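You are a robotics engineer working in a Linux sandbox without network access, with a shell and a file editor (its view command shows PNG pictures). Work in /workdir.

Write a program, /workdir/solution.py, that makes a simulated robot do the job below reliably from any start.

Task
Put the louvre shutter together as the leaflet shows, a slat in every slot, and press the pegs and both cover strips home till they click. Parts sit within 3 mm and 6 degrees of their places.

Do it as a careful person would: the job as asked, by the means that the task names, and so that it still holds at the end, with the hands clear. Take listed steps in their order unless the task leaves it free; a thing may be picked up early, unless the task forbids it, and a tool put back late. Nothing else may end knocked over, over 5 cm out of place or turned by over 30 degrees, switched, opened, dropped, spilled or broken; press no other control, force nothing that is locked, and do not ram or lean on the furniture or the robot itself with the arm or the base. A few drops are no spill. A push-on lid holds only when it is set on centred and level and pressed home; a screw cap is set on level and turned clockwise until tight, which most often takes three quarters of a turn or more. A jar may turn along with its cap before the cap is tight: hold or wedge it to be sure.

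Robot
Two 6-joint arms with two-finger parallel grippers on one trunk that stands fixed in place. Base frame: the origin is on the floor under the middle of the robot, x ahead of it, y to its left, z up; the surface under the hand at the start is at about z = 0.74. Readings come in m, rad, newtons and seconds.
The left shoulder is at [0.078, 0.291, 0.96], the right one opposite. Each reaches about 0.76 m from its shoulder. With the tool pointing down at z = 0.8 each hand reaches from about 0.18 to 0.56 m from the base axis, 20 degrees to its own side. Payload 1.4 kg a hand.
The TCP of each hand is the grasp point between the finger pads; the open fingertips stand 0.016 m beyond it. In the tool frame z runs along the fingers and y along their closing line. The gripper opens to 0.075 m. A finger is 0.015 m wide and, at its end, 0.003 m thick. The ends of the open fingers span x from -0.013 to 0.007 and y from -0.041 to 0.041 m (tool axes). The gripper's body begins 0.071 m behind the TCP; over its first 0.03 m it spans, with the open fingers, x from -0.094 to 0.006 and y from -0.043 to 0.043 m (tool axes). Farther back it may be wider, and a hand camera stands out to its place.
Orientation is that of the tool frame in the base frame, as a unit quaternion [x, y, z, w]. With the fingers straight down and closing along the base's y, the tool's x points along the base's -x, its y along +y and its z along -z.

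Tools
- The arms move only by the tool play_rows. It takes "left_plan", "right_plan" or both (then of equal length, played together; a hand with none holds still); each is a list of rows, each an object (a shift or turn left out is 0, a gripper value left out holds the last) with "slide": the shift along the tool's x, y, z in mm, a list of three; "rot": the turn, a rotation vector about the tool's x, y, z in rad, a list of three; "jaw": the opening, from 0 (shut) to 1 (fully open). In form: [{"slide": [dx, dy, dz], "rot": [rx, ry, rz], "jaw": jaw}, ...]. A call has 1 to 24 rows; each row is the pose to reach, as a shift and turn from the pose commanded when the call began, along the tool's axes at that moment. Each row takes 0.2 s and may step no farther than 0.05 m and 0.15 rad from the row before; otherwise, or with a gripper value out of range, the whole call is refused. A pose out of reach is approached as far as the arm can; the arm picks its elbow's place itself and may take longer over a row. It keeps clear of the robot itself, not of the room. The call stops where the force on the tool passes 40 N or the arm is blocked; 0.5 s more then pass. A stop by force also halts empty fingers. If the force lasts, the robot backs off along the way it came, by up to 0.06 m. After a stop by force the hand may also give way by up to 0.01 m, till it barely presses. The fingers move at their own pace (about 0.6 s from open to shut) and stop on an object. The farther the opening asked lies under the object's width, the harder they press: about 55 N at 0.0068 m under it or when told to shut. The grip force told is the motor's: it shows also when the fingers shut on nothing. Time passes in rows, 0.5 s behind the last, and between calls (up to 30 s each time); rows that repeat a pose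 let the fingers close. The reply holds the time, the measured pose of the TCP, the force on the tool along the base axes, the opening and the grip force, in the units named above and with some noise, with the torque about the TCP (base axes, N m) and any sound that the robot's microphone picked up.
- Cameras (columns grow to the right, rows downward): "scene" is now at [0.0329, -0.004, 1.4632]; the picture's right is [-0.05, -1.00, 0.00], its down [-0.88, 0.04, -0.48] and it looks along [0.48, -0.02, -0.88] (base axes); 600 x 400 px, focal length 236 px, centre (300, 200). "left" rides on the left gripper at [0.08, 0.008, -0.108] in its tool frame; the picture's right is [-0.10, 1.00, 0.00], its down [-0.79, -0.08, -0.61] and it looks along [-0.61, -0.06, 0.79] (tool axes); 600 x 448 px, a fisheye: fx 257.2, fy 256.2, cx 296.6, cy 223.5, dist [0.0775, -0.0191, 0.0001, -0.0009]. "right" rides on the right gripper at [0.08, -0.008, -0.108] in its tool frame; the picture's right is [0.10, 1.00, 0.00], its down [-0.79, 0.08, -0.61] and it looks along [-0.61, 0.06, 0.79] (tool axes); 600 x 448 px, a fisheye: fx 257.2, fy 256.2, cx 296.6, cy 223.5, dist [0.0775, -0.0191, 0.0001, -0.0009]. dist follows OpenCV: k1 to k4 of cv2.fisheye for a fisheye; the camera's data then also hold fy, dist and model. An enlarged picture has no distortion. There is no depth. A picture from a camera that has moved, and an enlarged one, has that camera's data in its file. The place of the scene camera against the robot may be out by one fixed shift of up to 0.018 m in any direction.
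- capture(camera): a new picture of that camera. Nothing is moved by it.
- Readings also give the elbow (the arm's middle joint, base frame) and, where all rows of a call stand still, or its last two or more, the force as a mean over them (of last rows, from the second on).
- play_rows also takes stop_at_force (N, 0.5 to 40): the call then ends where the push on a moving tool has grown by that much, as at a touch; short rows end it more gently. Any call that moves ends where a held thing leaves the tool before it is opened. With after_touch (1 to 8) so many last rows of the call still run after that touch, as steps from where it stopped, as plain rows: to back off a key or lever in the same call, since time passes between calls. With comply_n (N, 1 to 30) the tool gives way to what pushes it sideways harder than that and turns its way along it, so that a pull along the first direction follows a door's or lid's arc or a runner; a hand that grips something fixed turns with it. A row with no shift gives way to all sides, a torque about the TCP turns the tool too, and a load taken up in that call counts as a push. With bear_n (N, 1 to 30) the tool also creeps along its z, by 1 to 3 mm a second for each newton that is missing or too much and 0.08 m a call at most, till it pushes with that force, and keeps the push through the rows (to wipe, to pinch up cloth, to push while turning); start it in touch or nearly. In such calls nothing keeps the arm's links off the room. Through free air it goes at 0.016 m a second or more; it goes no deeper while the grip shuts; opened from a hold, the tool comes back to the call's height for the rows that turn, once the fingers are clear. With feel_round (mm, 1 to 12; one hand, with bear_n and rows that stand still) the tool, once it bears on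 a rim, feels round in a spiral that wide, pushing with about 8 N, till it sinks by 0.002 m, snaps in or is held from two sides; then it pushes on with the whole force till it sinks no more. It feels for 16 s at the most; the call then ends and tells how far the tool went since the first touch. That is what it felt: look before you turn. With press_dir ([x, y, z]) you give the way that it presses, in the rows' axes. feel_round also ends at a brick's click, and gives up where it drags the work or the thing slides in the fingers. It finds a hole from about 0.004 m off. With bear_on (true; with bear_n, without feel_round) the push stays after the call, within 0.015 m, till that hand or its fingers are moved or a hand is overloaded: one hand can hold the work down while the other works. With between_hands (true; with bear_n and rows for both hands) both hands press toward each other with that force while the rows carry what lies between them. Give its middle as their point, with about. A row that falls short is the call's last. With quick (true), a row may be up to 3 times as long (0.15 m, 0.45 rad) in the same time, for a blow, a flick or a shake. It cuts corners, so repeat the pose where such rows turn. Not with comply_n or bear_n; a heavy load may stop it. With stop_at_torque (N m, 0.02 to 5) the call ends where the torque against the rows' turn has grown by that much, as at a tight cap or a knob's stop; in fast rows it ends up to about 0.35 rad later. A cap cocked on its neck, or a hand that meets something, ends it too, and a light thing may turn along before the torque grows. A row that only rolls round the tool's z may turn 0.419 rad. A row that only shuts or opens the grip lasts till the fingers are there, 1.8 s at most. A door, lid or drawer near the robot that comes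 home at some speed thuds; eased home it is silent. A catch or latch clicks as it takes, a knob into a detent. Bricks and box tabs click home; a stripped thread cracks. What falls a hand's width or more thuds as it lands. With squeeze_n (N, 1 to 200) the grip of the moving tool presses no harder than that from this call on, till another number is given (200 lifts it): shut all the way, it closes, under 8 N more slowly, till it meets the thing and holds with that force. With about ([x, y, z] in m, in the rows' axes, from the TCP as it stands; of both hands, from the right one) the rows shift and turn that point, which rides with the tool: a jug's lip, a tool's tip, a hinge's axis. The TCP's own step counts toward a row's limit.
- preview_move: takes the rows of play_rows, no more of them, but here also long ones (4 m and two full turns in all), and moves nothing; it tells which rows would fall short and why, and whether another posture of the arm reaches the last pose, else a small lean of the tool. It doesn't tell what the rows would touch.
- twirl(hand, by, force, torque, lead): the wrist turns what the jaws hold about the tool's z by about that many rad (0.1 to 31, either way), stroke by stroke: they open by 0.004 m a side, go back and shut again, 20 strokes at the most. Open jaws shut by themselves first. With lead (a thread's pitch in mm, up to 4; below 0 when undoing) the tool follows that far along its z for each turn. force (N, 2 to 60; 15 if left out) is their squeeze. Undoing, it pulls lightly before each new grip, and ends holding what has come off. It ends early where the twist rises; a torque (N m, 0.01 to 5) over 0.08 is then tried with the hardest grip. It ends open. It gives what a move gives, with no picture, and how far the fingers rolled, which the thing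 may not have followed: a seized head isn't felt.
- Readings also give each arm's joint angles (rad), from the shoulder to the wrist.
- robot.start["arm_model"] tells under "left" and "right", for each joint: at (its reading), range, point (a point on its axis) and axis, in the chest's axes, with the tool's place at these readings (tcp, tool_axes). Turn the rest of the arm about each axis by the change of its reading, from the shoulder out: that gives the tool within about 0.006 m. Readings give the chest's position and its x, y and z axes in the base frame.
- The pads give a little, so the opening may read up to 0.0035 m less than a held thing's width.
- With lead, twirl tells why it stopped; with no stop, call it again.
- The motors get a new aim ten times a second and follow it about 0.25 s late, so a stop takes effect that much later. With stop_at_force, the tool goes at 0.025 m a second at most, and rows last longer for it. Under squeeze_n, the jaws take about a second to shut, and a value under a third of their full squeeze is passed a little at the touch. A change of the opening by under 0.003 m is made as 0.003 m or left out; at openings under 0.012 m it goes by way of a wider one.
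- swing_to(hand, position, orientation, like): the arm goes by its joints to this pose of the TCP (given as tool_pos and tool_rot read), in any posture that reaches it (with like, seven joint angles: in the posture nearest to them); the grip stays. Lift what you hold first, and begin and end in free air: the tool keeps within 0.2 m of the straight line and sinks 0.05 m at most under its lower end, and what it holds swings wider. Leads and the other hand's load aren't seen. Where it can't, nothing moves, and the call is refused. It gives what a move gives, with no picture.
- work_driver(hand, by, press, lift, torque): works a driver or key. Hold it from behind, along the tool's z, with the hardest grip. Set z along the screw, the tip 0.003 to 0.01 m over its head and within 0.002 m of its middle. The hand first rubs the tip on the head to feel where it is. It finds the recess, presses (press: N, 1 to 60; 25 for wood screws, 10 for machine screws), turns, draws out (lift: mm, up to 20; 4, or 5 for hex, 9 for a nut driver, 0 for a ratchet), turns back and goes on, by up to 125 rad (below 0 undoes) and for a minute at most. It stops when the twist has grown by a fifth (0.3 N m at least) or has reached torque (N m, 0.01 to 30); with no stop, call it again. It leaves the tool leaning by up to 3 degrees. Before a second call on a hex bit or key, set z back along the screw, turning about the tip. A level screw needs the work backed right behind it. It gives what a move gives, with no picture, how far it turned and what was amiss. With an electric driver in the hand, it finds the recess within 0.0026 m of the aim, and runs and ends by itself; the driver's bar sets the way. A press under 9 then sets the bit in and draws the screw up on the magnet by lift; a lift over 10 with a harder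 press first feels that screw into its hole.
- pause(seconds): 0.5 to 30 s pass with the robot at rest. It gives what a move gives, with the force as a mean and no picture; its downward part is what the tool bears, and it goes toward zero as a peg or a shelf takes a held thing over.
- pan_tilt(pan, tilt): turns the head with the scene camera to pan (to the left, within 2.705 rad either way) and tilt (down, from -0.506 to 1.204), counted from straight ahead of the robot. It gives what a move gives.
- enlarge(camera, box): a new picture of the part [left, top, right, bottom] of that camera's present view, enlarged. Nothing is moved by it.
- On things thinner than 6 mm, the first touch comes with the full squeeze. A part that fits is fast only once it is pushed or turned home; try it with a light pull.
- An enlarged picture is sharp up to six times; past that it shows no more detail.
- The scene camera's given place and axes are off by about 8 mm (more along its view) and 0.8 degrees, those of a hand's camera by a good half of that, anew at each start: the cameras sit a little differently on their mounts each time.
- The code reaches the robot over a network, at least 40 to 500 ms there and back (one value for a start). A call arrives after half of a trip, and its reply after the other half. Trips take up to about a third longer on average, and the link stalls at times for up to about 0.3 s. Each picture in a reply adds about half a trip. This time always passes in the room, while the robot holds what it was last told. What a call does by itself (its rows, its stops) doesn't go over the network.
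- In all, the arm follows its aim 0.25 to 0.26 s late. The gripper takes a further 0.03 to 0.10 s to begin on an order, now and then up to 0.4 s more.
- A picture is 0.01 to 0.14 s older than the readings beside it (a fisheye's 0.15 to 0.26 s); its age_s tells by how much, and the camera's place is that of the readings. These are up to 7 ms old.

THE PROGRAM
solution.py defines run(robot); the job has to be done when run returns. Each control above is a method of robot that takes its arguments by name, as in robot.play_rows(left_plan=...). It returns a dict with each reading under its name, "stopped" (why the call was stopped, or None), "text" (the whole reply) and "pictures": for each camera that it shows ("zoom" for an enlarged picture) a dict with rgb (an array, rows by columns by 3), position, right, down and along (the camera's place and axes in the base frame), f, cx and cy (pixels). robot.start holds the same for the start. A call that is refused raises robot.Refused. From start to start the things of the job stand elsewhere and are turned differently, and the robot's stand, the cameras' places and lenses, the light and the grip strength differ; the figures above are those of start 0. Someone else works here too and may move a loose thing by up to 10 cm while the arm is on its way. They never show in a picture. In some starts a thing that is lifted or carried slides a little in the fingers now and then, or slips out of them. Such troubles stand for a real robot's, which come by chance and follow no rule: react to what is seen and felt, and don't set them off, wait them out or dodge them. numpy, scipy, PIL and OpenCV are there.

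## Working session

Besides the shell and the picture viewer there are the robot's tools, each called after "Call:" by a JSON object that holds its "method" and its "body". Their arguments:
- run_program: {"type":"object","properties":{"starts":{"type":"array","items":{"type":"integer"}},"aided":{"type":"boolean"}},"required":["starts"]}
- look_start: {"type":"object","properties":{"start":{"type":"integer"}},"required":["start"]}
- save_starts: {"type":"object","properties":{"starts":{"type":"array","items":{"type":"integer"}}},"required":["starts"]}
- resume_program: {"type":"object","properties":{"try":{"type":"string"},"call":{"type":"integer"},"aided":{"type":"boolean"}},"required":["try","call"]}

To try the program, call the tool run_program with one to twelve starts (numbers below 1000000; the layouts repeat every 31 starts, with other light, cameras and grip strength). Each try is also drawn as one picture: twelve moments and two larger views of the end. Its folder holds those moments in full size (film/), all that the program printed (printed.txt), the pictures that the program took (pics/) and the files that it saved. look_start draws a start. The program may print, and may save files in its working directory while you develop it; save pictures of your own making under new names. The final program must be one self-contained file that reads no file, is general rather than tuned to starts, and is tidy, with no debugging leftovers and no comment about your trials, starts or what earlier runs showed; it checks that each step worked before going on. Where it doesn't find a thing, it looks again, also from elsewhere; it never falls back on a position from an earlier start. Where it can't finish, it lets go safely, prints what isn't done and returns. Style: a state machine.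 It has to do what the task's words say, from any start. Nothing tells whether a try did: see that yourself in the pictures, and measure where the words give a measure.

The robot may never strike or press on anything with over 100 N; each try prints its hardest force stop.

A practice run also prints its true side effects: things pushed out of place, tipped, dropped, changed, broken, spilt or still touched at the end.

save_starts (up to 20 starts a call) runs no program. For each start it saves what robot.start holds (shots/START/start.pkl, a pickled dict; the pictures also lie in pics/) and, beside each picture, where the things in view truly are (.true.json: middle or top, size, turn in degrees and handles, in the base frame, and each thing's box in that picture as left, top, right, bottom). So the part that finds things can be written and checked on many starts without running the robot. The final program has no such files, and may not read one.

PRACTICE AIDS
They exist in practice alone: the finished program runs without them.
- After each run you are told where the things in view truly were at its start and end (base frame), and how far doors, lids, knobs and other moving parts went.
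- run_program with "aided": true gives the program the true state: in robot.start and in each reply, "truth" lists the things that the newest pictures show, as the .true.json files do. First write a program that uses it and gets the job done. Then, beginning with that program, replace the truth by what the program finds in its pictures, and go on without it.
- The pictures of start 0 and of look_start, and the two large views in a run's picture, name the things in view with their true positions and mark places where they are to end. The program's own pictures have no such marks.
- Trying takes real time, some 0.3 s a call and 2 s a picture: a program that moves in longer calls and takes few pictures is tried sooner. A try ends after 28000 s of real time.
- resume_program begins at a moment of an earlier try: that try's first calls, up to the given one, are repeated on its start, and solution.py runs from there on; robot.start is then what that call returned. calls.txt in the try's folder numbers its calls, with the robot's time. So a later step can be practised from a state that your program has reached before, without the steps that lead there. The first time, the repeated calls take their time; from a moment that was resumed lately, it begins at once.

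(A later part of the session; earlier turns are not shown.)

```bash
cd /workdir && cut -c1-230 runs/038_start22/out.txt | sed -n 1,75p; cat dev/pic.py; cat dev/ov.py; cat dev/lib.py; cat dev/tr.py
```

```text
4 SURVEY 208 s; missing [] stile:0.88/463/33.4 stile:0.81/463/2.1 wider0.59>0.61 stile:0.59/463/30.1 stile:0.67/463/1.7 rail:0.85/259/1.3 rail:0.87/206/1.7 peg holder:0.91/188/3.0 slat:0.79/176/2.9 slat:0.85/176/0.0 slat:0.87/176/
13 calibrate stile:0.91/313/19.6 stile:0.66/256/5.1 rail:0.72/242/0.4 rail:0.60/136/0.1
17 calibrate stile:0.90/421/37.4 wider0.27>0.45 rail:0.27/225/3.3 stile:0.68/426/4.4 wider0.06>0.52 rail:0.06/144/0.1
site [ 0.448 -0.14 ] 111 0.018 10.8 144.6
site [ 0.416 -0.092] 91 0.01 11.1 233.6
site [ 0.464 -0.188] 111 0.013 13.1 152.4
site [ 0.464 -0.108] 171 0.018 13.1 170.3
site [ 0.48  -0.124] -68 0.02 13.7 177.2
site [ 0.464 -0.092] 91 0.01 14.2 240.1
site [ 0.496 -0.156] -78 0.019 15.6 179.0
site [ 0.48  -0.236] 111 0.01 15.7 157.0
site [ 0.496 -0.156] 101 0.01 16.8 175.8
site [ 0.448 -0.14 ] 113 0.02 10.4 144.1
site [ 0.458 -0.17 ] 113 0.018 11.5 146.5
site [ 0.448 -0.12 ] 107 0.013 11.6 145.9
site [ 0.448 -0.19 ] 120 0.01 12.3 152.4
site [ 0.478 -0.13 ] 101 0.024 13.1 168.3
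site [ 0.468 -0.11 ] 170 0.018 13.3 170.4
site [ 0.468 -0.16 ] 101 0.018 13.3 168.4
site [ 0.478 -0.12 ] -70 0.02 13.5 177.0
site [ 0.478 -0.22 ] 113 0.016 13.7 154.2
site [ 0.408 -0.11 ] 95 0.022 9.0 138.2
site [ 0.418 -0.12 ] 82 0.024 10.3 140.0
site [ 0.388 -0.1  ] 88 0.01 10.3 139.6
site [ 0.438 -0.11 ] 95 0.022 10.4 140.8
site [ 0.448 -0.14 ] 113 0.02 10.4 144.2
site [ 0.448 -0.17 ] 113 0.02 10.7 144.9
site [ 0.438 -0.12 ] 107 0.013 11.0 144.7
site [ 0.428 -0.11 ] -89 0.025 11.3 151.8
site [ 0.458 -0.22 ] 120 0.018 11.5 152.4
site [ 0.398 -0.11 ] 88 0.02 9.1 138.1
site [ 0.438 -0.17 ] 107 0.022 9.8 140.1
site [ 0.438 -0.14 ] 107 0.022 10.2 143.9
site [ 0.428 -0.11 ] 88 0.021 10.2 140.0
site [ 0.428 -0.11 ] 101 0.013 10.7 140.7
site [ 0.448 -0.2  ] 107 0.025 10.7 149.8
site [ 0.448 -0.22 ] 113 0.02 10.9 150.1
site [ 0.458 -0.15 ] 113 0.018 11.1 145.8
site [ 0.458 -0.24 ] 120 0.02 11.4 152.5
SITE [145, 144, 146, 146]
site [ 0.448 -0.14 ] 111 0.018 10.8 41.6
site [ 0.416 -0.092] 91 0.01 11.1 233.6
site [ 0.464 -0.188] 111 0.013 13.1 49.8
site [ 0.464 -0.092] 171 0.018 13.1 51.5
site [ 0.48  -0.124] -68 0.02 13.7 177.2
SITE [42]
MARGIN 0.0 True
=== 18 t=70.2 wall=533 seat 0 right stile lay 1.7 roll 0.0 taken [30.  0.  8.] lean [0. 0.]
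21 r look stile:0.80/262/1.1
23 r look stile:0.88/201/1.2
24 r at grasp [ 1.7 -1.2  0.8  1.5  6.1 -0.5] F [-3.6 -2.4 -0.4] w 48.0
28 r look held stile:0.81/144/2.1
30 r laid [-0.9  0.  -1.8  3.3  0.5 -0. ] F [-1.1 -0.7  4.2] w 35.7
34 r look stile:0.81/225/2.6
   inspect stile 0.0 0.0 0 0 0
=== 34 t=127.0 wall=602 seat 1 right rail insert 4.6 roll 0.0 taken [-20.   0.   8.] lean [0.25 0.  ]
36 r look wider0.33>0.34 rail:0.33/191/6.3
Setback: the rail is not where it was expected
   FRAME FOUND [ 11.1 -23.7   0.1   1.3   5.   -0.4] 0.5617275406959266 0.9450897600967401
37 SURVEY 9 s; missing [] wider0.56>0.95 stile:0.96/452/0.1 stile:0.68/463/0.1 rail:0.90/183/1.0 peg holder:0.96/188/0.1 slat:0.82/176/0.4 slat:0.86/176/0.3 slat:0.88/176/0.1 slat:0.87/173/0.1 slat:0.84/173/0.1 slat:0.81/173/0.2 s
=== 41 t=137.1 wall=623 seat 0 right stile lay 1.3 roll 0.0 taken [0. 0. 8.] lean [0. 0.]
43 r look wider0.04>0.11 stile:0.04/252/2.5
Setback: the stile is not where it was expected
44 SURVEY 19 s; missing [] stile:0.68/463/0.2 rail:0.88/257/0.2 rail:0.81/207/0.1 peg holder:0.95/188/0.1 slat:0.81/176/0.2 slat:0.86/176/0.2 slat:0.88/176/0.1 slat:0.87/173/0.1 slat:0.86/173/0.1 slat:0.82/173/0.2 slat:0.82/173/0.
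site [ 0.448 -0.14 ] 111 0.017 10.8 144.2
site [ 0.464 -0.092] 171 0.018 13.0 170.0
site [ 0.464 -0.188] 111 0.013 13.1 148.8
site [ 0.48  -0.124] -68 0.02 13.7 177.1
site [ 0.464 -0.14 ] 171 0.018 13.7 173.7
site [ 0.464 -0.092] 91 0.011 14.0 146.0
site [ 0.496 -0.156] -78 0.019 15.6 179.0
site [ 0.496 -0.156] 101 0.01 16.8 175.4
site [ 0.448 -0.14 ] 113 0.02 10.4 143.8
site [ 0.448 -0.17 ] 113 0.013 11.5 145.5
site [ 0.448 -0.12 ] 107 0.014 11.5 145.4
exec(open('/workdir/dev/lib.py').read())
ims=[]
for a in sys.argv[1:]:
    run,n=a.split(':'); L=log_at(run); n=min(k for k in L if k>=int(n)); im=np.array(L[n]['pic']['rgb']).copy(); cv2.putText(im,f'{run}:{n}',(4,14),0,.5,(255,255,255)); ims.append(im)
save(ims,min(3,len(ims)))
"""ov.py run:n0:n[:name] ... -> crops round the fitted bodies, /tmp/a.png"""
import sys; sys.path.insert(0,'/workdir/dev')
from replay import *
import numpy as np,cv2
tiles=[]
for arg in sys.argv[1:]:
    run,n0,n1,*name=arg.split(':'); n0,n1=int(n0),int(n1); got=[]
    def patch(G,j):
        C=G['Cell']; old=C.see
        def see(self,view,body,least=None):
            if G['NCALL'][0]==n1:
                fit=self.fit(view,body)
                if len(fit.edges):
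                    px,nn,J=fit.project(fit.offset); w,s=fit.measure(px,nn,3); got.append((view,body.name,px,(s>0)&(abs(w)<1),fit.score))
            return old(self,view,body,least)
        C.see=see
    replay(run,n0,n1,patch)
    sel=[g for g in got if not name or g[1]==name[0]][:1 if name else 99]; P=np.vstack([g[2] for g in sel]); c=(P.min(0)+P.max(0))/2; r=max(np.ptp(P,axis=0).max()/2+25,45); sc=300/r
    M=np.array([[sc,0,300-sc*c[0]],[0,sc,300-sc*c[1]]]); im=cv2.warpAffine(np.uint8(got[0][0].rgb),M,(600,600),flags=cv2.INTER_CUBIC)
    for g in got:
        for u,ok in zip(g[2],g[3]): cv2.circle(im,tuple(np.round(M@np.r_[u,1]).astype(int).tolist()),1,(0,255,0) if ok else (255,0,0),-1)
    cv2.putText(im,arg+' '+' '.join(f'{g[4]:.2f}' for g in sel),(4,14),0,.5,(255,255,255)); tiles.append(im)
while len(tiles)%min(3,len(tiles)): tiles.append(tiles[0]*0)
k=min(3,len(tiles)); cv2.imwrite('/tmp/a.png',np.vstack([np.hstack(tiles[i:i+k]) for i in range(0,len(tiles),k)])[...,::-1])
import glob,pickle,sys,time,json
for _f in sorted(glob.glob('/workdir/src/*.py')): exec(compile(open(_f).read(),_f,'exec'))
SEEN=[]; NCALL=[0]
np.set_printoptions(precision=4,suppress=True,linewidth=170)
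def save(ims,cols=1,fn='/tmp/a.png'):
    w=max(i.shape[1] for i in ims); rows=[]
    for k in range(0,len(ims),cols):
        h=max(i.shape[0] for i in ims[k:k+cols]); r=np.zeros((h,w*cols,3),np.uint8)
        for j,i in enumerate(ims[k:k+cols]): r[:i.shape[0],j*w:j*w+i.shape[1]]=np.clip(i,0,255) if i.ndim==3 else np.clip(i,0,255)[...,None]
        rows.append(r)
    cv2.imwrite(fn,np.vstack(rows)[...,::-1])
def log_of(s): return pickle.load(open(f'/workdir/runs/{"011" if s<10 else "012"}_start{s}/log.pkl','rb'))
def draw_fit(im,f,sc=1,col=(0,255,0)):
    if len(f.edges)<1: return im
    px,n,J=f.project(f.offset); w,s=f.measure(px,n,3)
    for u,a,b in zip(px,w,s): cv2.circle(im,tuple(np.round((u+.5)*sc-.5).astype(int).tolist()),1 if sc>1 else 0,col if b>0 and abs(a)<1 else (255,0,0),-1)
    return im
def rectify(v,T,ax,lim,res,at=0):
    a=np.arange(lim[0],lim[1],res); b=np.arange(lim[2],lim[3],res)[::-1]
    X=np.full((len(b),len(a),3),float(at)); X[...,ax[0]]=a[None]; X[...,ax[1]]=b[:,None]
    u=v.project(apply(T,X)); im=cv2.remap(v.rgb,u[...,0].astype(np.float32),u[...,1].astype(np.float32),cv2.INTER_CUBIC)
    return np.clip(im,0,255).astype(np.uint8),a,b
def grid(im,a,b,step=.005):
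    im=im.copy()
    for x in np.arange(np.ceil(a.min()/step),a.max()/step):
        i=int(np.argmin(abs(a-x*step))); im[::4,i]=(0,255,255) if x%2==0 else (0,120,255)
        if x%2==0: cv2.putText(im,f'{x*step*1000:.0f}',(i+1,10),0,.35,(255,255,255))
    for y in np.arange(np.ceil(b.min()/step),b.max()/step):
        i=int(np.argmin(abs(b-y*step))); im[i,::4]=(0,255,255) if y%2==0 else (0,120,255)
        if y%2==0: cv2.putText(im,f'{y*step*1000:.0f}',(1,i-1),0,.35,(255,255,255))
    return im
import types
def load_state(fn):
    m=types.ModuleType('<run_path>'); m.__dict__.update(globals()); sys.modules['<run_path>']=m
    return pickle.load(open(fn,'rb'))[0]
def log_at(run):
    import os
    if os.path.exists(f'/workdir/runs/{run}/log.pkl'): return {l['n']:l for l in pickle.load(open(f'/workdir/runs/{run}/log.pkl','rb'))}
    f=open(f'/workdir/runs/{run}/logs.pkl','rb'); o={}
    while True:
        try: l=pickle.load(f); o[l['n']]=l
        except EOFError: return o
COLS=[(255,0,0),(0,160,0),(0,0,255),(220,140,0),(160,0,200),(0,170,170),(0,0,0)]
def scatter(series,xl,yl,title='',size=300,line=False):
    im=np.full((size,size,3),255,np.uint8)
    def P(x,y): return int((x-xl[0])/(xl[1]-xl[0])*size),int(size-(y-yl[0])/(yl[1]-yl[0])*size)
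    cv2.line(im,P(xl[0],0),P(xl[1],0),(200,200,200)); cv2.line(im,P(0,yl[0]),P(0,yl[1]),(200,200,200)); cv2.rectangle(im,(0,0),(size-1,size-1),(0,0,0))
    for c,(x,y) in zip(itertools.cycle(COLS),series):
        for a,b in zip(x,y):
            if np.isfinite(a+b): cv2.circle(im,P(a,b),2,c,-1)
    cv2.putText(im,f'{title} x{xl} y{yl}',(3,12),0,.38,(0,0,0)); return im
import pickle,sys,numpy as np
run,a,b,name=sys.argv[1],int(sys.argv[2]),int(sys.argv[3]),sys.argv[4]
last=None
for c in pickle.load(open(f'/workdir/runs/{run}/calls.pkl','rb')):
    if a<=c['n']<=b:
        t=c['r'].get('truth') or []; h=[k[:-5] for k in c['a'] if k.endswith('_plan')]
        if not h: continue
        p=np.array(c['r'][h[0]+'_tool_pos'])
        near=lambda n,k=1:[([round(v*1e3,1) for v in x['centre']],x['yaw'],x['tilt']) for x in sorted([x for x in t if n in x['name']],key=lambda x:np.linalg.norm(x['centre']-p))[:k]]
        print(c['n'],np.round(p*1e3,1),*[y for n in name.split(',') for y in near(n)])
```

```bash
cd /workdir && cut -c1-260 runs/038_start26/out.txt | sed -n 1,70p
```

```text
4 SURVEY 186 s; missing [] stile:0.87/463/22.1 stile:0.91/463/2.9 stile:0.94/463/0.3 stile:0.85/451/15.9 stile:0.93/451/1.9 rail:0.85/256/1.5 rail:0.83/257/1.7 peg holder:0.96/188/2.7 slat:0.88/127/2.7 slat:0.70/179/0.6 slat:0.70/176/0.3 slat:0.75/176/0.7 slat
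13 calibrate stile:0.92/449/24.5 stile:0.81/328/1.1 rail:0.72/247/0.4 rail:0.70/110/0.3
17 calibrate stile:0.93/449/20.9 wider0.13>0.58 stile:0.13/365/0.9 wider0.50>0.66 rail:0.50/151/0.5 wider0.07>0.42 rail:0.07/84/0.6
19 calibrate stile:0.84/356/7.1 wider0.15>0.43 rail:0.15/215/2.0 wider0.10>0.66 rail:0.10/71/0.1 wider0.23>0.62 stile:0.23/314/2.3
21 calibrate wider0.58>0.60 stile:0.58/451/6.4 wider0.44>0.55 rail:0.44/220/10.4 wider0.27>0.48 rail:0.27/193/10.2 wider0.15>0.31 stile:0.15/258/15.5
Setback: the right camera does not find the bars
23 SURVEY 12 s; missing [] stile:0.94/451/0.1 stile:0.92/463/0.1 rail:0.86/256/0.2 rail:0.83/257/0.1 peg holder:0.93/188/0.1 slat:0.86/127/0.3 slat:0.71/179/0.3 slat:0.71/176/0.3 slat:0.78/176/0.2 slat:0.86/176/0.1 slat:0.89/176/0.1 slat:0.84/176/0.1 slat:0.81
29 calibrate stile:0.70/449/3.4 wider0.38>0.60 rail:0.38/191/1.0 wider0.07>0.39 rail:0.07/111/0.5 wider0.09>0.35 stile:0.09/355/0.9
31 calibrate stile:0.83/357/5.0 wider0.23>0.61 stile:0.23/317/1.8 wider0.09>0.68 rail:0.09/66/0.0 wider0.14>0.51 rail:0.14/204/1.4
33 calibrate stile:0.61/451/2.3 wider0.08>0.57 rail:0.08/212/0.2 wider0.10>0.20 stile:0.10/238/1.3 wider0.03>0.33 rail:0.03/202/0.4
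Setback: the right camera does not find the bars
35 SURVEY 9 s; missing [] stile:0.94/451/0.0 stile:0.93/463/0.1 rail:0.86/256/0.1 rail:0.84/257/0.1 peg holder:0.92/188/0.1 slat:0.86/127/0.2 slat:0.71/176/0.2 slat:0.72/176/0.1 slat:0.78/176/0.1 slat:0.88/176/0.1 slat:0.88/176/0.1 slat:0.87/176/0.1 slat:0.83/
41 calibrate stile:0.70/449/0.6 wider0.42>0.59 rail:0.42/191/0.9 wider0.10>0.39 stile:0.10/366/1.1 wider0.07>0.37 rail:0.07/107/0.2
43 calibrate stile:0.87/356/2.3 wider0.23>0.62 stile:0.23/317/2.0 wider0.14>0.54 rail:0.14/192/1.5 wider0.11>0.65 rail:0.11/59/0.0
45 calibrate stile:0.62/451/0.8 wider0.10>0.18 stile:0.10/242/0.9 wider0.09>0.56 rail:0.09/218/0.3 wider0.04>0.32 rail:0.04/196/0.6
Setback: the right camera does not find the bars
47 SURVEY 7 s; missing [] stile:0.94/451/0.1 stile:0.93/463/0.1 rail:0.86/256/0.1 rail:0.84/257/0.1 peg holder:0.94/188/0.1 slat:0.86/130/0.2 slat:0.71/176/0.1 slat:0.72/176/0.1 slat:0.78/176/0.1 slat:0.85/176/0.1 slat:0.89/176/0.1 slat:0.87/176/0.1 slat:0.81/
53 calibrate stile:0.71/449/0.6 wider0.40>0.61 rail:0.40/191/0.8 wider0.10>0.38 stile:0.10/362/1.1 wider0.08>0.36 rail:0.08/108/0.4
55 calibrate stile:0.88/357/2.2 wider0.24>0.62 stile:0.24/318/1.1 wider0.09>0.78 rail:0.78/48/10.8 wider0.10>0.39 rail:0.10/190/1.4
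site [0.426 0.004] 91 0.02 10.9 36.8
site [ 0.458 -0.012] 101 0.025 11.4 42.5
site [ 0.474 -0.108] 111 0.024 11.7 42.4
site [ 0.49 -0.06] 121 0.024 11.7 43.1
site [ 0.49  -0.028] 111 0.04 12.1 44.8
SITE [37]
=== 56 t=167.4 wall=465 seat 0 right stile lay 1.6 roll 0.0 taken [-30.   0.   8.] lean [0. 0.]
59 r look stile:0.86/270/0.9
61 r look stile:0.80/210/0.5
62 r at grasp [ 0.7 -0.9  0.6 -2.3  1.4 -0. ] F [ 0.1 -0.2  0.7] w 48.1
66 r look held wider0.68>0.69 stile:0.68/143/2.9
68 r laid [ -1.7  -1.   -8.1  -2.6 -16.6  -1.4] F [-0.5 -1.2  6.9] w 35.6
72 r look wider0.53>0.52 stile:0.53/240/2.9
Setback: the stile is not where it was expected
74 SURVEY 19 s; missing [] stile:0.93/463/0.0 rail:0.81/256/10.3 rail:0.84/257/0.1 peg holder:0.94/188/0.0 slat:0.87/130/0.1 slat:0.70/176/0.0 slat:0.72/176/0.1 slat:0.80/176/0.1 slat:0.85/176/0.1 slat:0.89/176/0.1 slat:0.88/176/0.1 slat:0.81/176/0.1 slat:0.87
site [0.426 0.004] 91 0.02 11.0 36.5
site [ 0.458 -0.012] 101 0.024 11.4 42.0
site [ 0.474 -0.108] 111 0.024 11.7 42.3
site [ 0.49 -0.06] 121 0.024 11.8 43.0
site [ 0.49  -0.028] 111 0.04 12.1 44.7
SITE [36]
=== 78 t=217.2 wall=573 seat 0 right stile lay 1.5 roll 0.0 taken [-30.   0.   8.] lean [0. 0.]
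81 r look stile:0.63/276/2.7
83 r look wider0.53>0.64 stile:0.53/216/0.9
84 r at grasp [ 0.4 -0.7 -0.3  1.9  4.  -1.1] F [-1.2  0.4  1.9] w 47.6
88 r look held wider0.60>0.65 stile:0.60/144/6.1
90 r laid [-0.2 -1.2 -5.9  1.  -1.8 -0.1] F [-0.3 -3.   5.4] w 35.6
94 r look stile:0.68/228/2.9
   inspect stile 0.0 0.0 0 0 0
=== 94 t=267.8 wall=630 seat 1 left rail insert 3.2 roll -0.2 taken [-20.    2.3  11.6] lean [ 0.64 -0.15]
98 l look rail:0.85/219/6.0
100 l look rail:0.80/186/1.9
101 l at grasp [-1.2 -0.6 -0.7  3.2 -3.3 -5.2] F [-2.6  1.6  0.1] w 52.0
105 l look held wider0.72>0.72 rail:0.72/164/1.3 stile:0.93/78/4.4
brace 0.9 [-25.2   4.5  32. ]
108 r look wider0.45>0.47 stile:0.45/442/1.7
112 r braced [  1.3   1.9  -6.  -10.1  12.4   2.4] F [-1.7  0.4 23.3] w 0.0
115 l look rail:0.83/105/0.2 stile:0.98/96/1.0
116 r look rail:0.25/157/3.6 wider0.44>0.46 stile:0.44/401/1.8
116 l ready [-0.   0.6 -0.   0.  -0.1  0. ] F [ 0.6  0.2 -0.9] w 35.6
117 l slide 0.6 1 17.7 [-0.4 -0.2 -0.2  0.  -1.5  0. ] F [ 1.  -0.7  0.6] w 35.6
118 l look rail:0.89/89/0.1 stile:0.98/133/0.3
119 r look rail:0.17/128/2.2 wider0.44>0.46 stile:0.44/410/0.5
120 l slide 0.6 1 6.0 [-0.1  0.  -0.1 -3.  -7.1 -3.5] F [ 2.3 -0.5  0.1] w 35.6
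121 l slide 0.9 1 0.5 [-0.   0.2  0.1 -3.5 -0.7 -4.1] F [ 2.2 -0.7 -0.4] w 35.6
123 l look rail:0.97/73/0.1 stile:0.96/191/0.3
124 r look rail:0.26/99/6.3 wider0.41>0.43 stile:0.41/415/1.0 wider0.41>0.43
124 l square 0.2 4.1 F [-0.4  0.3 -0.1] w 35.6
131 l look stile:0.95/247/0.7 rail:0.99/92/0.3
132 r look wider0.42>0.45 stile:0.42/428/2.3 wider0.36>0.38 rail:0.36/121/4.3
   seated rail 0.2 [-0.1  0.1 -0.1 -0.   0.7  4. ]
```

```bash
cd /workdir && cat dev/replay.py; ls runs/038_start26; cut -c1-260 runs/038_start24/out.txt | grep -v "^site" | sed -n 1,50p
```

```text
"""replay(run, state_n, until, hook): re-runs a try's own program on its recorded replies."""
import pickle,sys,types,io,os,builtins
class Done(BaseException): pass
def replay(run,n0,until,patch=None,quiet=True):
    d=f'/workdir/runs/{run}'
    calls={c['n']:c for c in pickle.load(open(d+'/calls.pkl','rb'))}
    pics={}; f=open(d+'/logs.pkl','rb')
    while True:
        try: l=pickle.load(f); pics[l['n']]=l
        except EOFError: break
    os.makedirs('/tmp/rp',exist_ok=True); os.chdir('/tmp/rp')
    m=types.ModuleType('<run_path>'); sys.modules['<run_path>']=m; G=m.__dict__
    exec(compile(open(d+'/solution.py').read(),'sol','exec'),G)
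    G['_alias']=lambda:None; G['save_state']=lambda j:None
    G['print']=(lambda *a,**k:None) if quiet else builtins.print
    class Robot:
        class Refused(Exception): pass
        def __getattr__(s,name):
            def f(**a):
                n=G['NCALL'][0]+1
                if n>until: raise Done
                if name in('capture','enlarge'):
                    l=pics[n]; assert l['cam']==a['camera'],(n,l['cam'],a)
                    return {'pictures':{a['camera'] if name=='capture' else 'zoom':l['pic']}}
                assert calls[n]['control']==name
                return calls[n]['r']
            return f
    j,G['NCALL'][0]=pickle.load(open(f'{d}/state_{n0}.pkl','rb')); j.cell.robot=Robot()
    last=max(n for n,l in pics.items() if n<=n0 and l['cam']=='scene' and l['box'] is None)
    j.cell.overview=G['View'](pics[last]['pic'],j.cell.head)
    if patch: patch(G,j)
    try: j.run(j.choose)
    except Done: pass
    return G,j
calls.pkl
calls.txt
film
film.png
logs.pkl
out.txt
pics
printed.txt
solution.py
state_132.pkl
state_141.pkl
state_149.pkl
state_157.pkl
state_165.pkl
state_173.pkl
state_181.pkl
state_189.pkl
state_56.pkl
state_78.pkl
state_94.pkl
survey_136.pkl
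survey_144.pkl
survey_152.pkl
survey_160.pkl
survey_168.pkl
survey_176.pkl
survey_184.pkl
survey_23.pkl
survey_35.pkl
survey_47.pkl
survey_74.pkl
4 SURVEY 181 s; missing [] stile:0.93/463/0.9 stile:0.95/463/1.1 stile:0.95/463/0.1 stile:0.94/433/3.7 stile:0.96/451/1.7 rail:0.89/263/2.3 rail:0.93/263/2.7 peg holder:0.97/188/1.2 slat:0.87/176/5.8 slat:0.83/176/1.2 slat:0.85/176/0.7 slat:0.87/176/0.4 slat:0
13 calibrate stile:0.69/236/33.7 stile:0.84/361/8.3 rail:0.80/251/1.2
17 calibrate stile:0.92/326/19.4 rail:0.92/247/2.6 rail:0.87/250/2.0 stile:0.91/252/0.1
SITE [35]
=== 18 t=67.1 wall=330 seat 0 right rail lay! 2.8 roll 0.0 taken [-20.   0.   8.] lean [0.25 0.  ]
20 r look rail:0.91/196/1.7
22 r look rail:0.89/189/0.2
23 r at grasp [ 1.3 -0.1  0.1 -2.7  4.   0.5] F [-1.  -0.3  0.3] w 48.1
27 r look held rail:0.94/154/0.9
29 r laid [ 0.5 -0.1 -1.9 -1.   8.2 -0.1] F [-1.3 -0.5  1.7] w 35.2
33 r look rail:0.87/190/1.3
=== 33 t=110.8 wall=385 seat 0 right stile lay 2.1 roll 0.0 taken [60.  0.  8.] lean [-0.25  0.  ]
35 r look stile:0.96/215/2.2
37 r look stile:0.88/190/2.6
38 r at grasp [ 1.1 -1.8  0.4  1.1  1.2 -4.8] F [0.3 0.8 0.1] w 48.3
route [-0.046 -0.059 -0.068 -0.055 -0.075]
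43 r look held stile:0.82/128/1.3
45 r laid [  7.7  -2.1 -19.1  33.2  53.3  -5.6] F [-2.7  0.9 13.7] w 35.7
49 r look wider0.10>0.11 stile:0.10/227/11.9
Setback: the stile is not where it was expected
50 SURVEY 60 s; missing ['stile'] stile:0.91/463/0.2 wider0.00>0.00 rail:0.00/263/0.0 rail:0.85/256/0.8 wider0.00>0.00 peg holder:0.00/188/0.0 slat:0.84/176/0.4 slat:0.88/176/0.3 slat:0.88/176/0.2 slat:0.89/176/0.2 slat:0.82/176/0.1 slat:0.86/176/0.1 slat:0.80
55 SEARCH [ 307.2 -121.8  766. ]
   missing ['stile'] astray []
57 SEARCH [ 257.2 -121.8  766. ]
   missing ['stile'] astray []
59 SEARCH [ 367.2 -121.8  766. ]
   missing ['stile'] astray []
61 SEARCH [400. -80. 806.]
   missing ['stile'] astray []
63 SEARCH [400. 200. 806.]
   missing ['stile'] astray []
67 SEARCH [ 400. -350.  806.]
   missing ['stile'] astray []
70 SEARCH [550. -80. 806.]
   missing ['stile'] astray []
72 SEARCH [550. 200. 806.]
   missing ['stile'] astray []
76 SEARCH [ 550. -350.  806.]
   missing ['stile'] astray []
Setback: not found: stile
80 SURVEY 19 s; missing [] stile:0.93/452/0.1 rail:0.84/262/0.2 rail:0.86/256/0.2 peg holder:0.72/177/0.0 slat:0.83/176/0.4 slat:0.87/176/0.1 slat:0.88/176/0.0 slat:0.89/176/0.1 slat:0.82/176/0.1 slat:0.85/176/0.1 slat:0.81/176/0.1 slat:0.85/173/0.1 slat:0.88/
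SITE [30]
=== 84 t=293.4 wall=756 seat 0 right stile lay 1.5 roll 0.0 taken [0. 0. 8.] lean [0. 0.]
86 r look wider0.28>0.35 stile:0.28/233/6.4
Setback: the stile is not where it was expected
87 SURVEY 24 s; missing ['stile'] stile:0.93/452/0.0 rail:0.84/262/0.1 rail:0.87/256/0.1 peg holder:0.73/177/0.0 slat:0.83/176/0.2 slat:0.88/176/0.1 slat:0.89/176/0.0 slat:0.89/176/0.1 slat:0.81/176/0.1 slat:0.86/176/0.1 slat:0.80/176/0.1 slat:0.85/173/0.1 sla
90 SEARCH [ 283.  -127.1  766. ]
   missing ['stile'] astray []
92 SEARCH [ 233.  -127.1  766. ]
   missing ['stile'] astray []
```

```bash
cd /workdir && python3 dev/pic.py 038_start26:13 038_start26:17 038_start26:19 038_start22:13 038_start22:17 038_start22:36; grep -h calibrate runs/03[3-8]_*/out.txt | cut -c1-150 | awk '{print}' | head -120
```

```text
13 calibrate stile:0.96/384/16.5 rail:0.92/254/0.8 stile:0.74/296/1.2 rail:0.22/37/0.1
17 calibrate stile:0.84/373/12.5 stile:0.80/317/11.6 rail:0.89/205/0.2 rail:0.80/187/0.7
13 calibrate stile:0.71/404/22.8 stile:0.90/229/4.0 rail:0.69/224/0.1 rail:0.75/148/0.1
17 calibrate stile:0.93/433/12.5 stile:0.85/259/0.8 rail:0.86/156/0.2 rail:0.90/140/0.1
13 calibrate stile:0.81/267/16.2 rail:0.84/209/2.6 stile:0.61/216/0.6 rail:0.80/186/1.0
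17 calibrate stile:0.93/252/9.3 rail:0.84/247/1.2 rail:0.89/167/1.3 stile:0.85/303/0.2
13 calibrate stile:0.70/319/38.6 rail:0.76/220/5.7 rail:0.81/143/0.5 stile:0.86/291/1.5
17 calibrate rail:0.86/252/48.1 rail:0.82/244/15.6 stile:0.79/275/1.1 stile:0.88/232/0.3
13 calibrate rail:0.84/248/26.7 stile:0.79/242/1.7 stile:0.62/195/1.4
17 calibrate stile:0.91/320/23.4 rail:0.89/253/5.5 rail:0.85/173/0.3 stile:0.94/145/0.3
13 calibrate stile:0.95/429/16.5 rail:0.91/254/0.7 stile:0.75/300/1.3 rail:0.03/35/0.0
17 calibrate stile:0.79/375/12.9 stile:0.79/314/12.1 rail:0.86/205/0.3 rail:0.81/188/0.7
13 calibrate rail:0.83/247/16.9 stile:0.73/295/4.5 stile:0.61/109/0.9
17 calibrate rail:0.92/254/14.7 stile:0.70/327/3.2 stile:0.86/254/0.5 rail:0.82/160/0.3
13 calibrate stile:0.76/446/43.5 rail:0.73/257/5.0 rail:0.78/187/1.0 stile:0.90/150/1.4
17 calibrate stile:0.91/272/42.1 rail:0.82/218/6.9 stile:0.85/217/0.6 rail:0.77/177/0.4
13 calibrate rail:0.84/247/6.4 stile:0.89/324/2.7 stile:0.53/183/1.0 rail:0.73/31/0.6
17 calibrate stile:0.87/385/24.1 rail:0.78/251/26.0 stile:0.93/275/0.9 rail:0.93/257/0.2
13 calibrate stile:0.72/463/43.5 stile:0.67/328/19.6 rail:0.85/250/0.7 rail:0.88/223/0.4
17 calibrate stile:0.83/463/35.2 stile:0.81/273/15.7 rail:0.88/250/1.3 rail:0.87/202/0.1
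13 calibrate stile:0.69/338/26.6 rail:0.83/239/2.4 rail:0.90/237/1.4 stile:0.84/247/1.3
17 calibrate stile:0.86/455/15.3 rail:0.88/256/3.3 stile:0.92/240/0.1 rail:0.86/210/0.2
13 calibrate stile:0.91/249/13.1 rail:0.86/235/4.8 rail:0.85/188/2.2 stile:0.68/105/0.4
17 calibrate stile:0.87/300/9.0 rail:0.87/258/5.2 rail:0.94/217/0.6 stile:0.89/163/0.1
13 calibrate stile:0.79/366/25.8 rail:0.84/258/1.3 rail:0.67/161/1.9 stile:0.61/219/1.1
17 calibrate stile:0.87/356/10.5 stile:0.87/328/10.6 rail:0.88/256/0.2 rail:0.84/250/0.4
13 calibrate rail:0.93/255/19.1 stile:0.95/244/1.1 stile:0.70/286/0.6 rail:0.71/144/0.2
17 calibrate stile:0.93/373/5.6 stile:0.88/413/1.5 rail:0.93/261/0.5
13 calibrate stile:0.94/387/23.3 stile:0.75/260/2.2 rail:0.75/199/0.7 rail:0.75/127/1.3
17 calibrate stile:0.89/396/30.3 stile:0.79/387/3.1 rail:0.91/250/0.3 rail:0.84/193/0.6
13 calibrate stile:0.93/374/11.3 rail:0.80/243/0.9 stile:0.79/168/0.7 rail:0.67/124/0.2
17 calibrate stile:0.90/349/12.8 stile:0.88/317/0.3 rail:0.89/252/0.5 rail:0.85/240/0.2
13 calibrate stile:0.92/370/21.2 rail:0.82/243/0.7 rail:0.79/126/0.3 stile:0.77/36/0.7
17 calibrate rail:0.94/252/12.5 stile:0.87/351/4.5 rail:0.82/225/2.3 stile:0.87/147/0.7
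13 calibrate stile:0.95/398/16.7 rail:0.92/254/0.8 stile:0.73/297/1.4 wider0.22>0.00 rail:0.22/40/0.1
17 calibrate stile:0.83/307/26.7 stile:0.75/370/4.3 rail:0.83/205/1.2 rail:0.78/190/0.9
13 calibrate rail:0.85/196/16.2 stile:0.85/292/1.5 stile:0.60/113/0.4 rail:0.00/0/0.0
17 calibrate rail:0.93/252/14.8 stile:0.69/326/3.3 stile:0.87/257/0.4 rail:0.82/156/0.3
13 calibrate stile:0.79/237/42.8 rail:0.74/257/5.2 rail:0.81/185/0.8 stile:0.91/151/2.0
17 calibrate stile:0.91/240/42.0 rail:0.79/231/8.7 rail:0.81/177/0.4
13 calibrate stile:0.89/248/12.8 rail:0.85/249/1.2 wider0.55>0.57 stile:0.55/169/0.6 rail:0.76/27/0.6
17 calibrate stile:0.86/388/25.0 rail:0.84/257/22.0 rail:0.88/253/1.7 stile:0.93/271/0.1
13 calibrate stile:0.72/463/45.7 stile:0.62/328/19.2 rail:0.85/250/1.2 rail:0.88/223/0.5
17 calibrate stile:0.81/463/32.5 stile:0.83/273/13.2 rail:0.89/250/1.1 rail:0.86/194/0.1
13 calibrate rail:0.88/193/13.1 rail:0.89/238/0.5 stile:0.64/335/0.4 stile:0.80/245/1.3
17 calibrate stile:0.89/381/15.3 rail:0.89/256/3.2 rail:0.85/208/0.4 stile:0.93/240/0.3
13 calibrate stile:0.90/227/11.6 rail:0.86/235/4.5 rail:0.85/188/2.6 stile:0.70/107/0.3
17 calibrate stile:0.86/291/9.0 rail:0.88/258/6.6 rail:0.96/206/0.5 stile:0.90/152/0.1
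13 calibrate stile:0.94/212/24.5 rail:0.89/206/1.9 stile:0.71/288/0.4 rail:0.70/146/0.4
17 calibrate stile:0.93/380/5.4 stile:0.87/408/1.7 rail:0.92/261/0.2
13 calibrate stile:0.85/451/17.1 stile:0.78/328/5.7 rail:0.83/214/0.7
17 calibrate stile:0.90/408/22.1 stile:0.91/378/5.6 rail:0.88/254/0.4 rail:0.88/196/0.2
13 calibrate stile:0.91/451/22.4 stile:0.93/271/1.0 rail:0.78/224/1.2 rail:0.72/116/0.1
17 calibrate stile:0.92/360/22.8 stile:0.93/317/3.8 rail:0.85/165/1.9 rail:0.72/32/0.3
13 calibrate stile:0.86/291/24.3 stile:0.71/360/0.4 rail:0.93/178/1.2 rail:0.82/139/0.4
17 calibrate rail:0.85/252/48.3 rail:0.83/245/16.0 stile:0.80/273/1.0 stile:0.88/232/0.5
13 calibrate rail:0.81/239/24.3 rail:0.82/130/4.5 stile:0.89/375/3.6
17 calibrate rail:0.93/252/12.2 stile:0.88/342/3.9 rail:0.85/225/2.2 stile:0.89/144/0.7
13 calibrate rail:0.83/248/27.0 stile:0.78/240/1.9
17 calibrate stile:0.91/316/23.6 rail:0.91/253/6.8 stile:0.92/169/0.5 rail:0.85/175/0.4
13 calibrate stile:0.96/403/16.5 rail:0.91/254/0.7 stile:0.74/297/1.3 rail:0.00/28/0.0
17 calibrate stile:0.81/355/12.6 stile:0.78/324/12.0 rail:0.85/205/0.2 rail:0.81/189/0.6
13 calibrate stile:0.85/238/25.6 rail:0.77/247/3.3 stile:0.61/108/0.4
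17 calibrate rail:0.93/254/14.8 stile:0.70/326/2.9 stile:0.87/258/0.4 rail:0.82/156/0.2
13 calibrate stile:0.78/463/43.1 rail:0.70/222/9.2 rail:0.74/257/1.4 stile:0.72/166/3.1
17 calibrate stile:0.89/179/41.4 rail:0.79/230/8.8 stile:0.84/217/0.3 rail:0.79/177/0.3
13 calibrate stile:0.78/367/25.8 rail:0.83/258/1.5 rail:0.70/159/1.9 stile:0.64/221/1.2
17 calibrate stile:0.88/364/11.1 stile:0.88/328/11.8 rail:0.84/250/0.5 rail:0.88/256/0.2
13 calibrate stile:0.95/220/24.7 rail:0.90/203/1.9 stile:0.72/285/0.5 rail:0.70/145/0.3
17 calibrate stile:0.93/438/5.4 stile:0.88/410/0.6 rail:0.92/261/0.4
13 calibrate stile:0.94/386/23.2 stile:0.77/260/2.5 rail:0.73/202/0.7 rail:0.76/126/1.2
17 calibrate stile:0.89/412/30.3 rail:0.92/247/0.9 rail:0.88/193/1.5 stile:0.78/388/0.9
13 calibrate stile:0.74/380/17.9 stile:0.66/355/6.7 rail:0.83/247/0.9 rail:0.87/199/0.9
17 calibrate stile:0.93/303/18.7 rail:0.93/254/3.0 rail:0.98/172/0.3 stile:0.88/291/0.2
13 calibrate stile:0.92/451/22.2 stile:0.94/273/1.1 rail:0.78/224/1.2 rail:0.70/119/0.1
17 calibrate stile:0.92/360/22.8 stile:0.92/322/3.6 rail:0.82/168/2.8 rail:0.67/38/0.3
13 calibrate stile:0.73/403/23.4 stile:0.87/240/6.3 rail:0.69/224/0.1 rail:0.76/150/0.1
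17 calibrate stile:0.93/438/12.6 stile:0.87/267/1.0 rail:0.85/151/0.2 rail:0.89/145/0.1
13 calibrate stile:0.94/353/11.6 rail:0.80/243/1.0 stile:0.78/169/0.7 rail:0.68/124/0.2
17 calibrate stile:0.87/353/13.1 stile:0.89/316/0.1 rail:0.90/252/0.5 rail:0.83/243/0.2
13 calibrate stile:0.94/387/23.6 stile:0.75/261/2.3 rail:0.75/203/0.7 rail:0.72/127/1.1
17 calibrate stile:0.89/400/30.1 rail:0.92/249/0.4 stile:0.77/389/2.3 rail:0.88/194/0.5
13 calibrate rail:0.84/254/20.7 stile:0.76/250/2.7 rail:0.67/215/0.5 stile:0.85/300/0.8
17 calibrate stile:0.89/431/18.2 rail:0.76/250/6.4 rail:0.75/256/0.1 stile:0.85/228/0.5
13 calibrate stile:0.91/271/12.3 rail:0.85/236/1.1 rail:0.72/262/0.9 stile:0.75/45/0.3
17 calibrate stile:0.93/257/27.6 stile:0.88/337/8.6 rail:0.95/240/0.2 rail:0.85/154/0.2
13 calibrate stile:0.91/313/19.6 stile:0.66/256/5.1 rail:0.72/242/0.4 rail:0.60/136/0.1
17 calibrate stile:0.90/421/37.4 wider0.27>0.45 rail:0.27/225/3.3 stile:0.68/426/4.4 wider0.06>0.52 rail:0.06/144/0.1
13 calibrate stile:0.95/278/18.0 rail:0.89/250/2.6 stile:0.84/268/0.8 rail:0.73/249/0.3
17 calibrate stile:0.93/376/15.3 stile:0.92/360/1.5 rail:0.87/250/1.3 rail:0.90/215/0.4
13 calibrate stile:0.69/236/33.7 stile:0.84/361/8.3 rail:0.80/251/1.2
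17 calibrate stile:0.92/326/19.4 rail:0.92/247/2.6 rail:0.87/250/2.0 stile:0.91/252/0.1
13 calibrate rail:0.86/202/25.0 stile:0.61/323/5.0 stile:0.80/264/1.1 wider0.59>0.60 rail:0.59/202/0.2
17 calibrate stile:0.85/378/20.6 rail:0.92/252/7.6 stile:0.82/367/0.8 rail:0.83/183/0.7
13 calibrate stile:0.92/449/24.5 stile:0.81/328/1.1 rail:0.72/247/0.4 rail:0.70/110/0.3
17 calibrate stile:0.93/449/20.9 wider0.13>0.58 stile:0.13/365/0.9 wider0.50>0.66 rail:0.50/151/0.5 wider0.07>0.42 rail:0.07/84/0.6
19 calibrate stile:0.84/356/7.1 wider0.15>0.43 rail:0.15/215/2.0 wider0.10>0.66 rail:0.10/71/0.1 wider0.23>0.62 stile:0.23/314/2.3
21 calibrate wider0.58>0.60 stile:0.58/451/6.4 wider0.44>0.55 rail:0.44/220/10.4 wider0.27>0.48 rail:0.27/193/10.2 wider0.15>0.31 stile:0.15/258/15.5
29 calibrate stile:0.70/449/3.4 wider0.38>0.60 rail:0.38/191/1.0 wider0.07>0.39 rail:0.07/111/0.5 wider0.09>0.35 stile:0.09/355/0.9
31 calibrate stile:0.83/357/5.0 wider0.23>0.61 stile:0.23/317/1.8 wider0.09>0.68 rail:0.09/66/0.0 wider0.14>0.51 rail:0.14/204/1.4
33 calibrate stile:0.61/451/2.3 wider0.08>0.57 rail:0.08/212/0.2 wider0.10>0.20 stile:0.10/238/1.3 wider0.03>0.33 rail:0.03/202/0.4
41 calibrate stile:0.70/449/0.6 wider0.42>0.59 rail:0.42/191/0.9 wider0.10>0.39 stile:0.10/366/1.1 wider0.07>0.37 rail:0.07/107/0.2
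43 calibrate stile:0.87/356/2.3 wider0.23>0.62 stile:0.23/317/2.0 wider0.14>0.54 rail:0.14/192/1.5 wider0.11>0.65 rail:0.11/59/0.0
45 calibrate stile:0.62/451/0.8 wider0.10>0.18 stile:0.10/242/0.9 wider0.09>0.56 rail:0.09/218/0.3 wider0.04>0.32 rail:0.04/196/0.6
53 calibrate stile:0.71/449/0.6 wider0.40>0.61 rail:0.40/191/0.8 wider0.10>0.38 stile:0.10/362/1.1 wider0.08>0.36 rail:0.08/108/0.4
55 calibrate stile:0.88/357/2.2 wider0.24>0.62 stile:0.24/318/1.1 wider0.09>0.78 rail:0.78/48/10.8 wider0.10>0.39 rail:0.10/190/1.4
13 calibrate stile:0.73/367/24.1 stile:0.65/324/9.4 rail:0.77/198/1.2 rail:0.64/162/0.3
17 calibrate stile:0.82/425/20.1 stile:0.87/290/7.3 rail:0.94/205/0.6 rail:0.79/167/0.1
13 calibrate stile:0.90/333/21.5 rail:0.89/252/0.8 stile:0.80/215/0.3
17 calibrate rail:0.95/243/14.5 stile:0.90/258/4.3 stile:0.93/317/0.3
13 calibrate stile:0.76/338/26.2 rail:0.80/199/4.4 rail:0.86/136/2.3 stile:0.88/418/1.7
17 calibrate stile:0.87/390/19.1 rail:0.76/252/1.0 stile:0.91/257/0.7 rail:0.84/25/0.0
13 calibrate stile:0.89/349/13.2 rail:0.91/251/1.3 stile:0.75/272/0.9 rail:0.70/48/0.1
17 calibrate stile:0.92/345/18.7 rail:0.90/252/6.6 stile:0.94/311/0.4 rail:0.92/117/0.1
```

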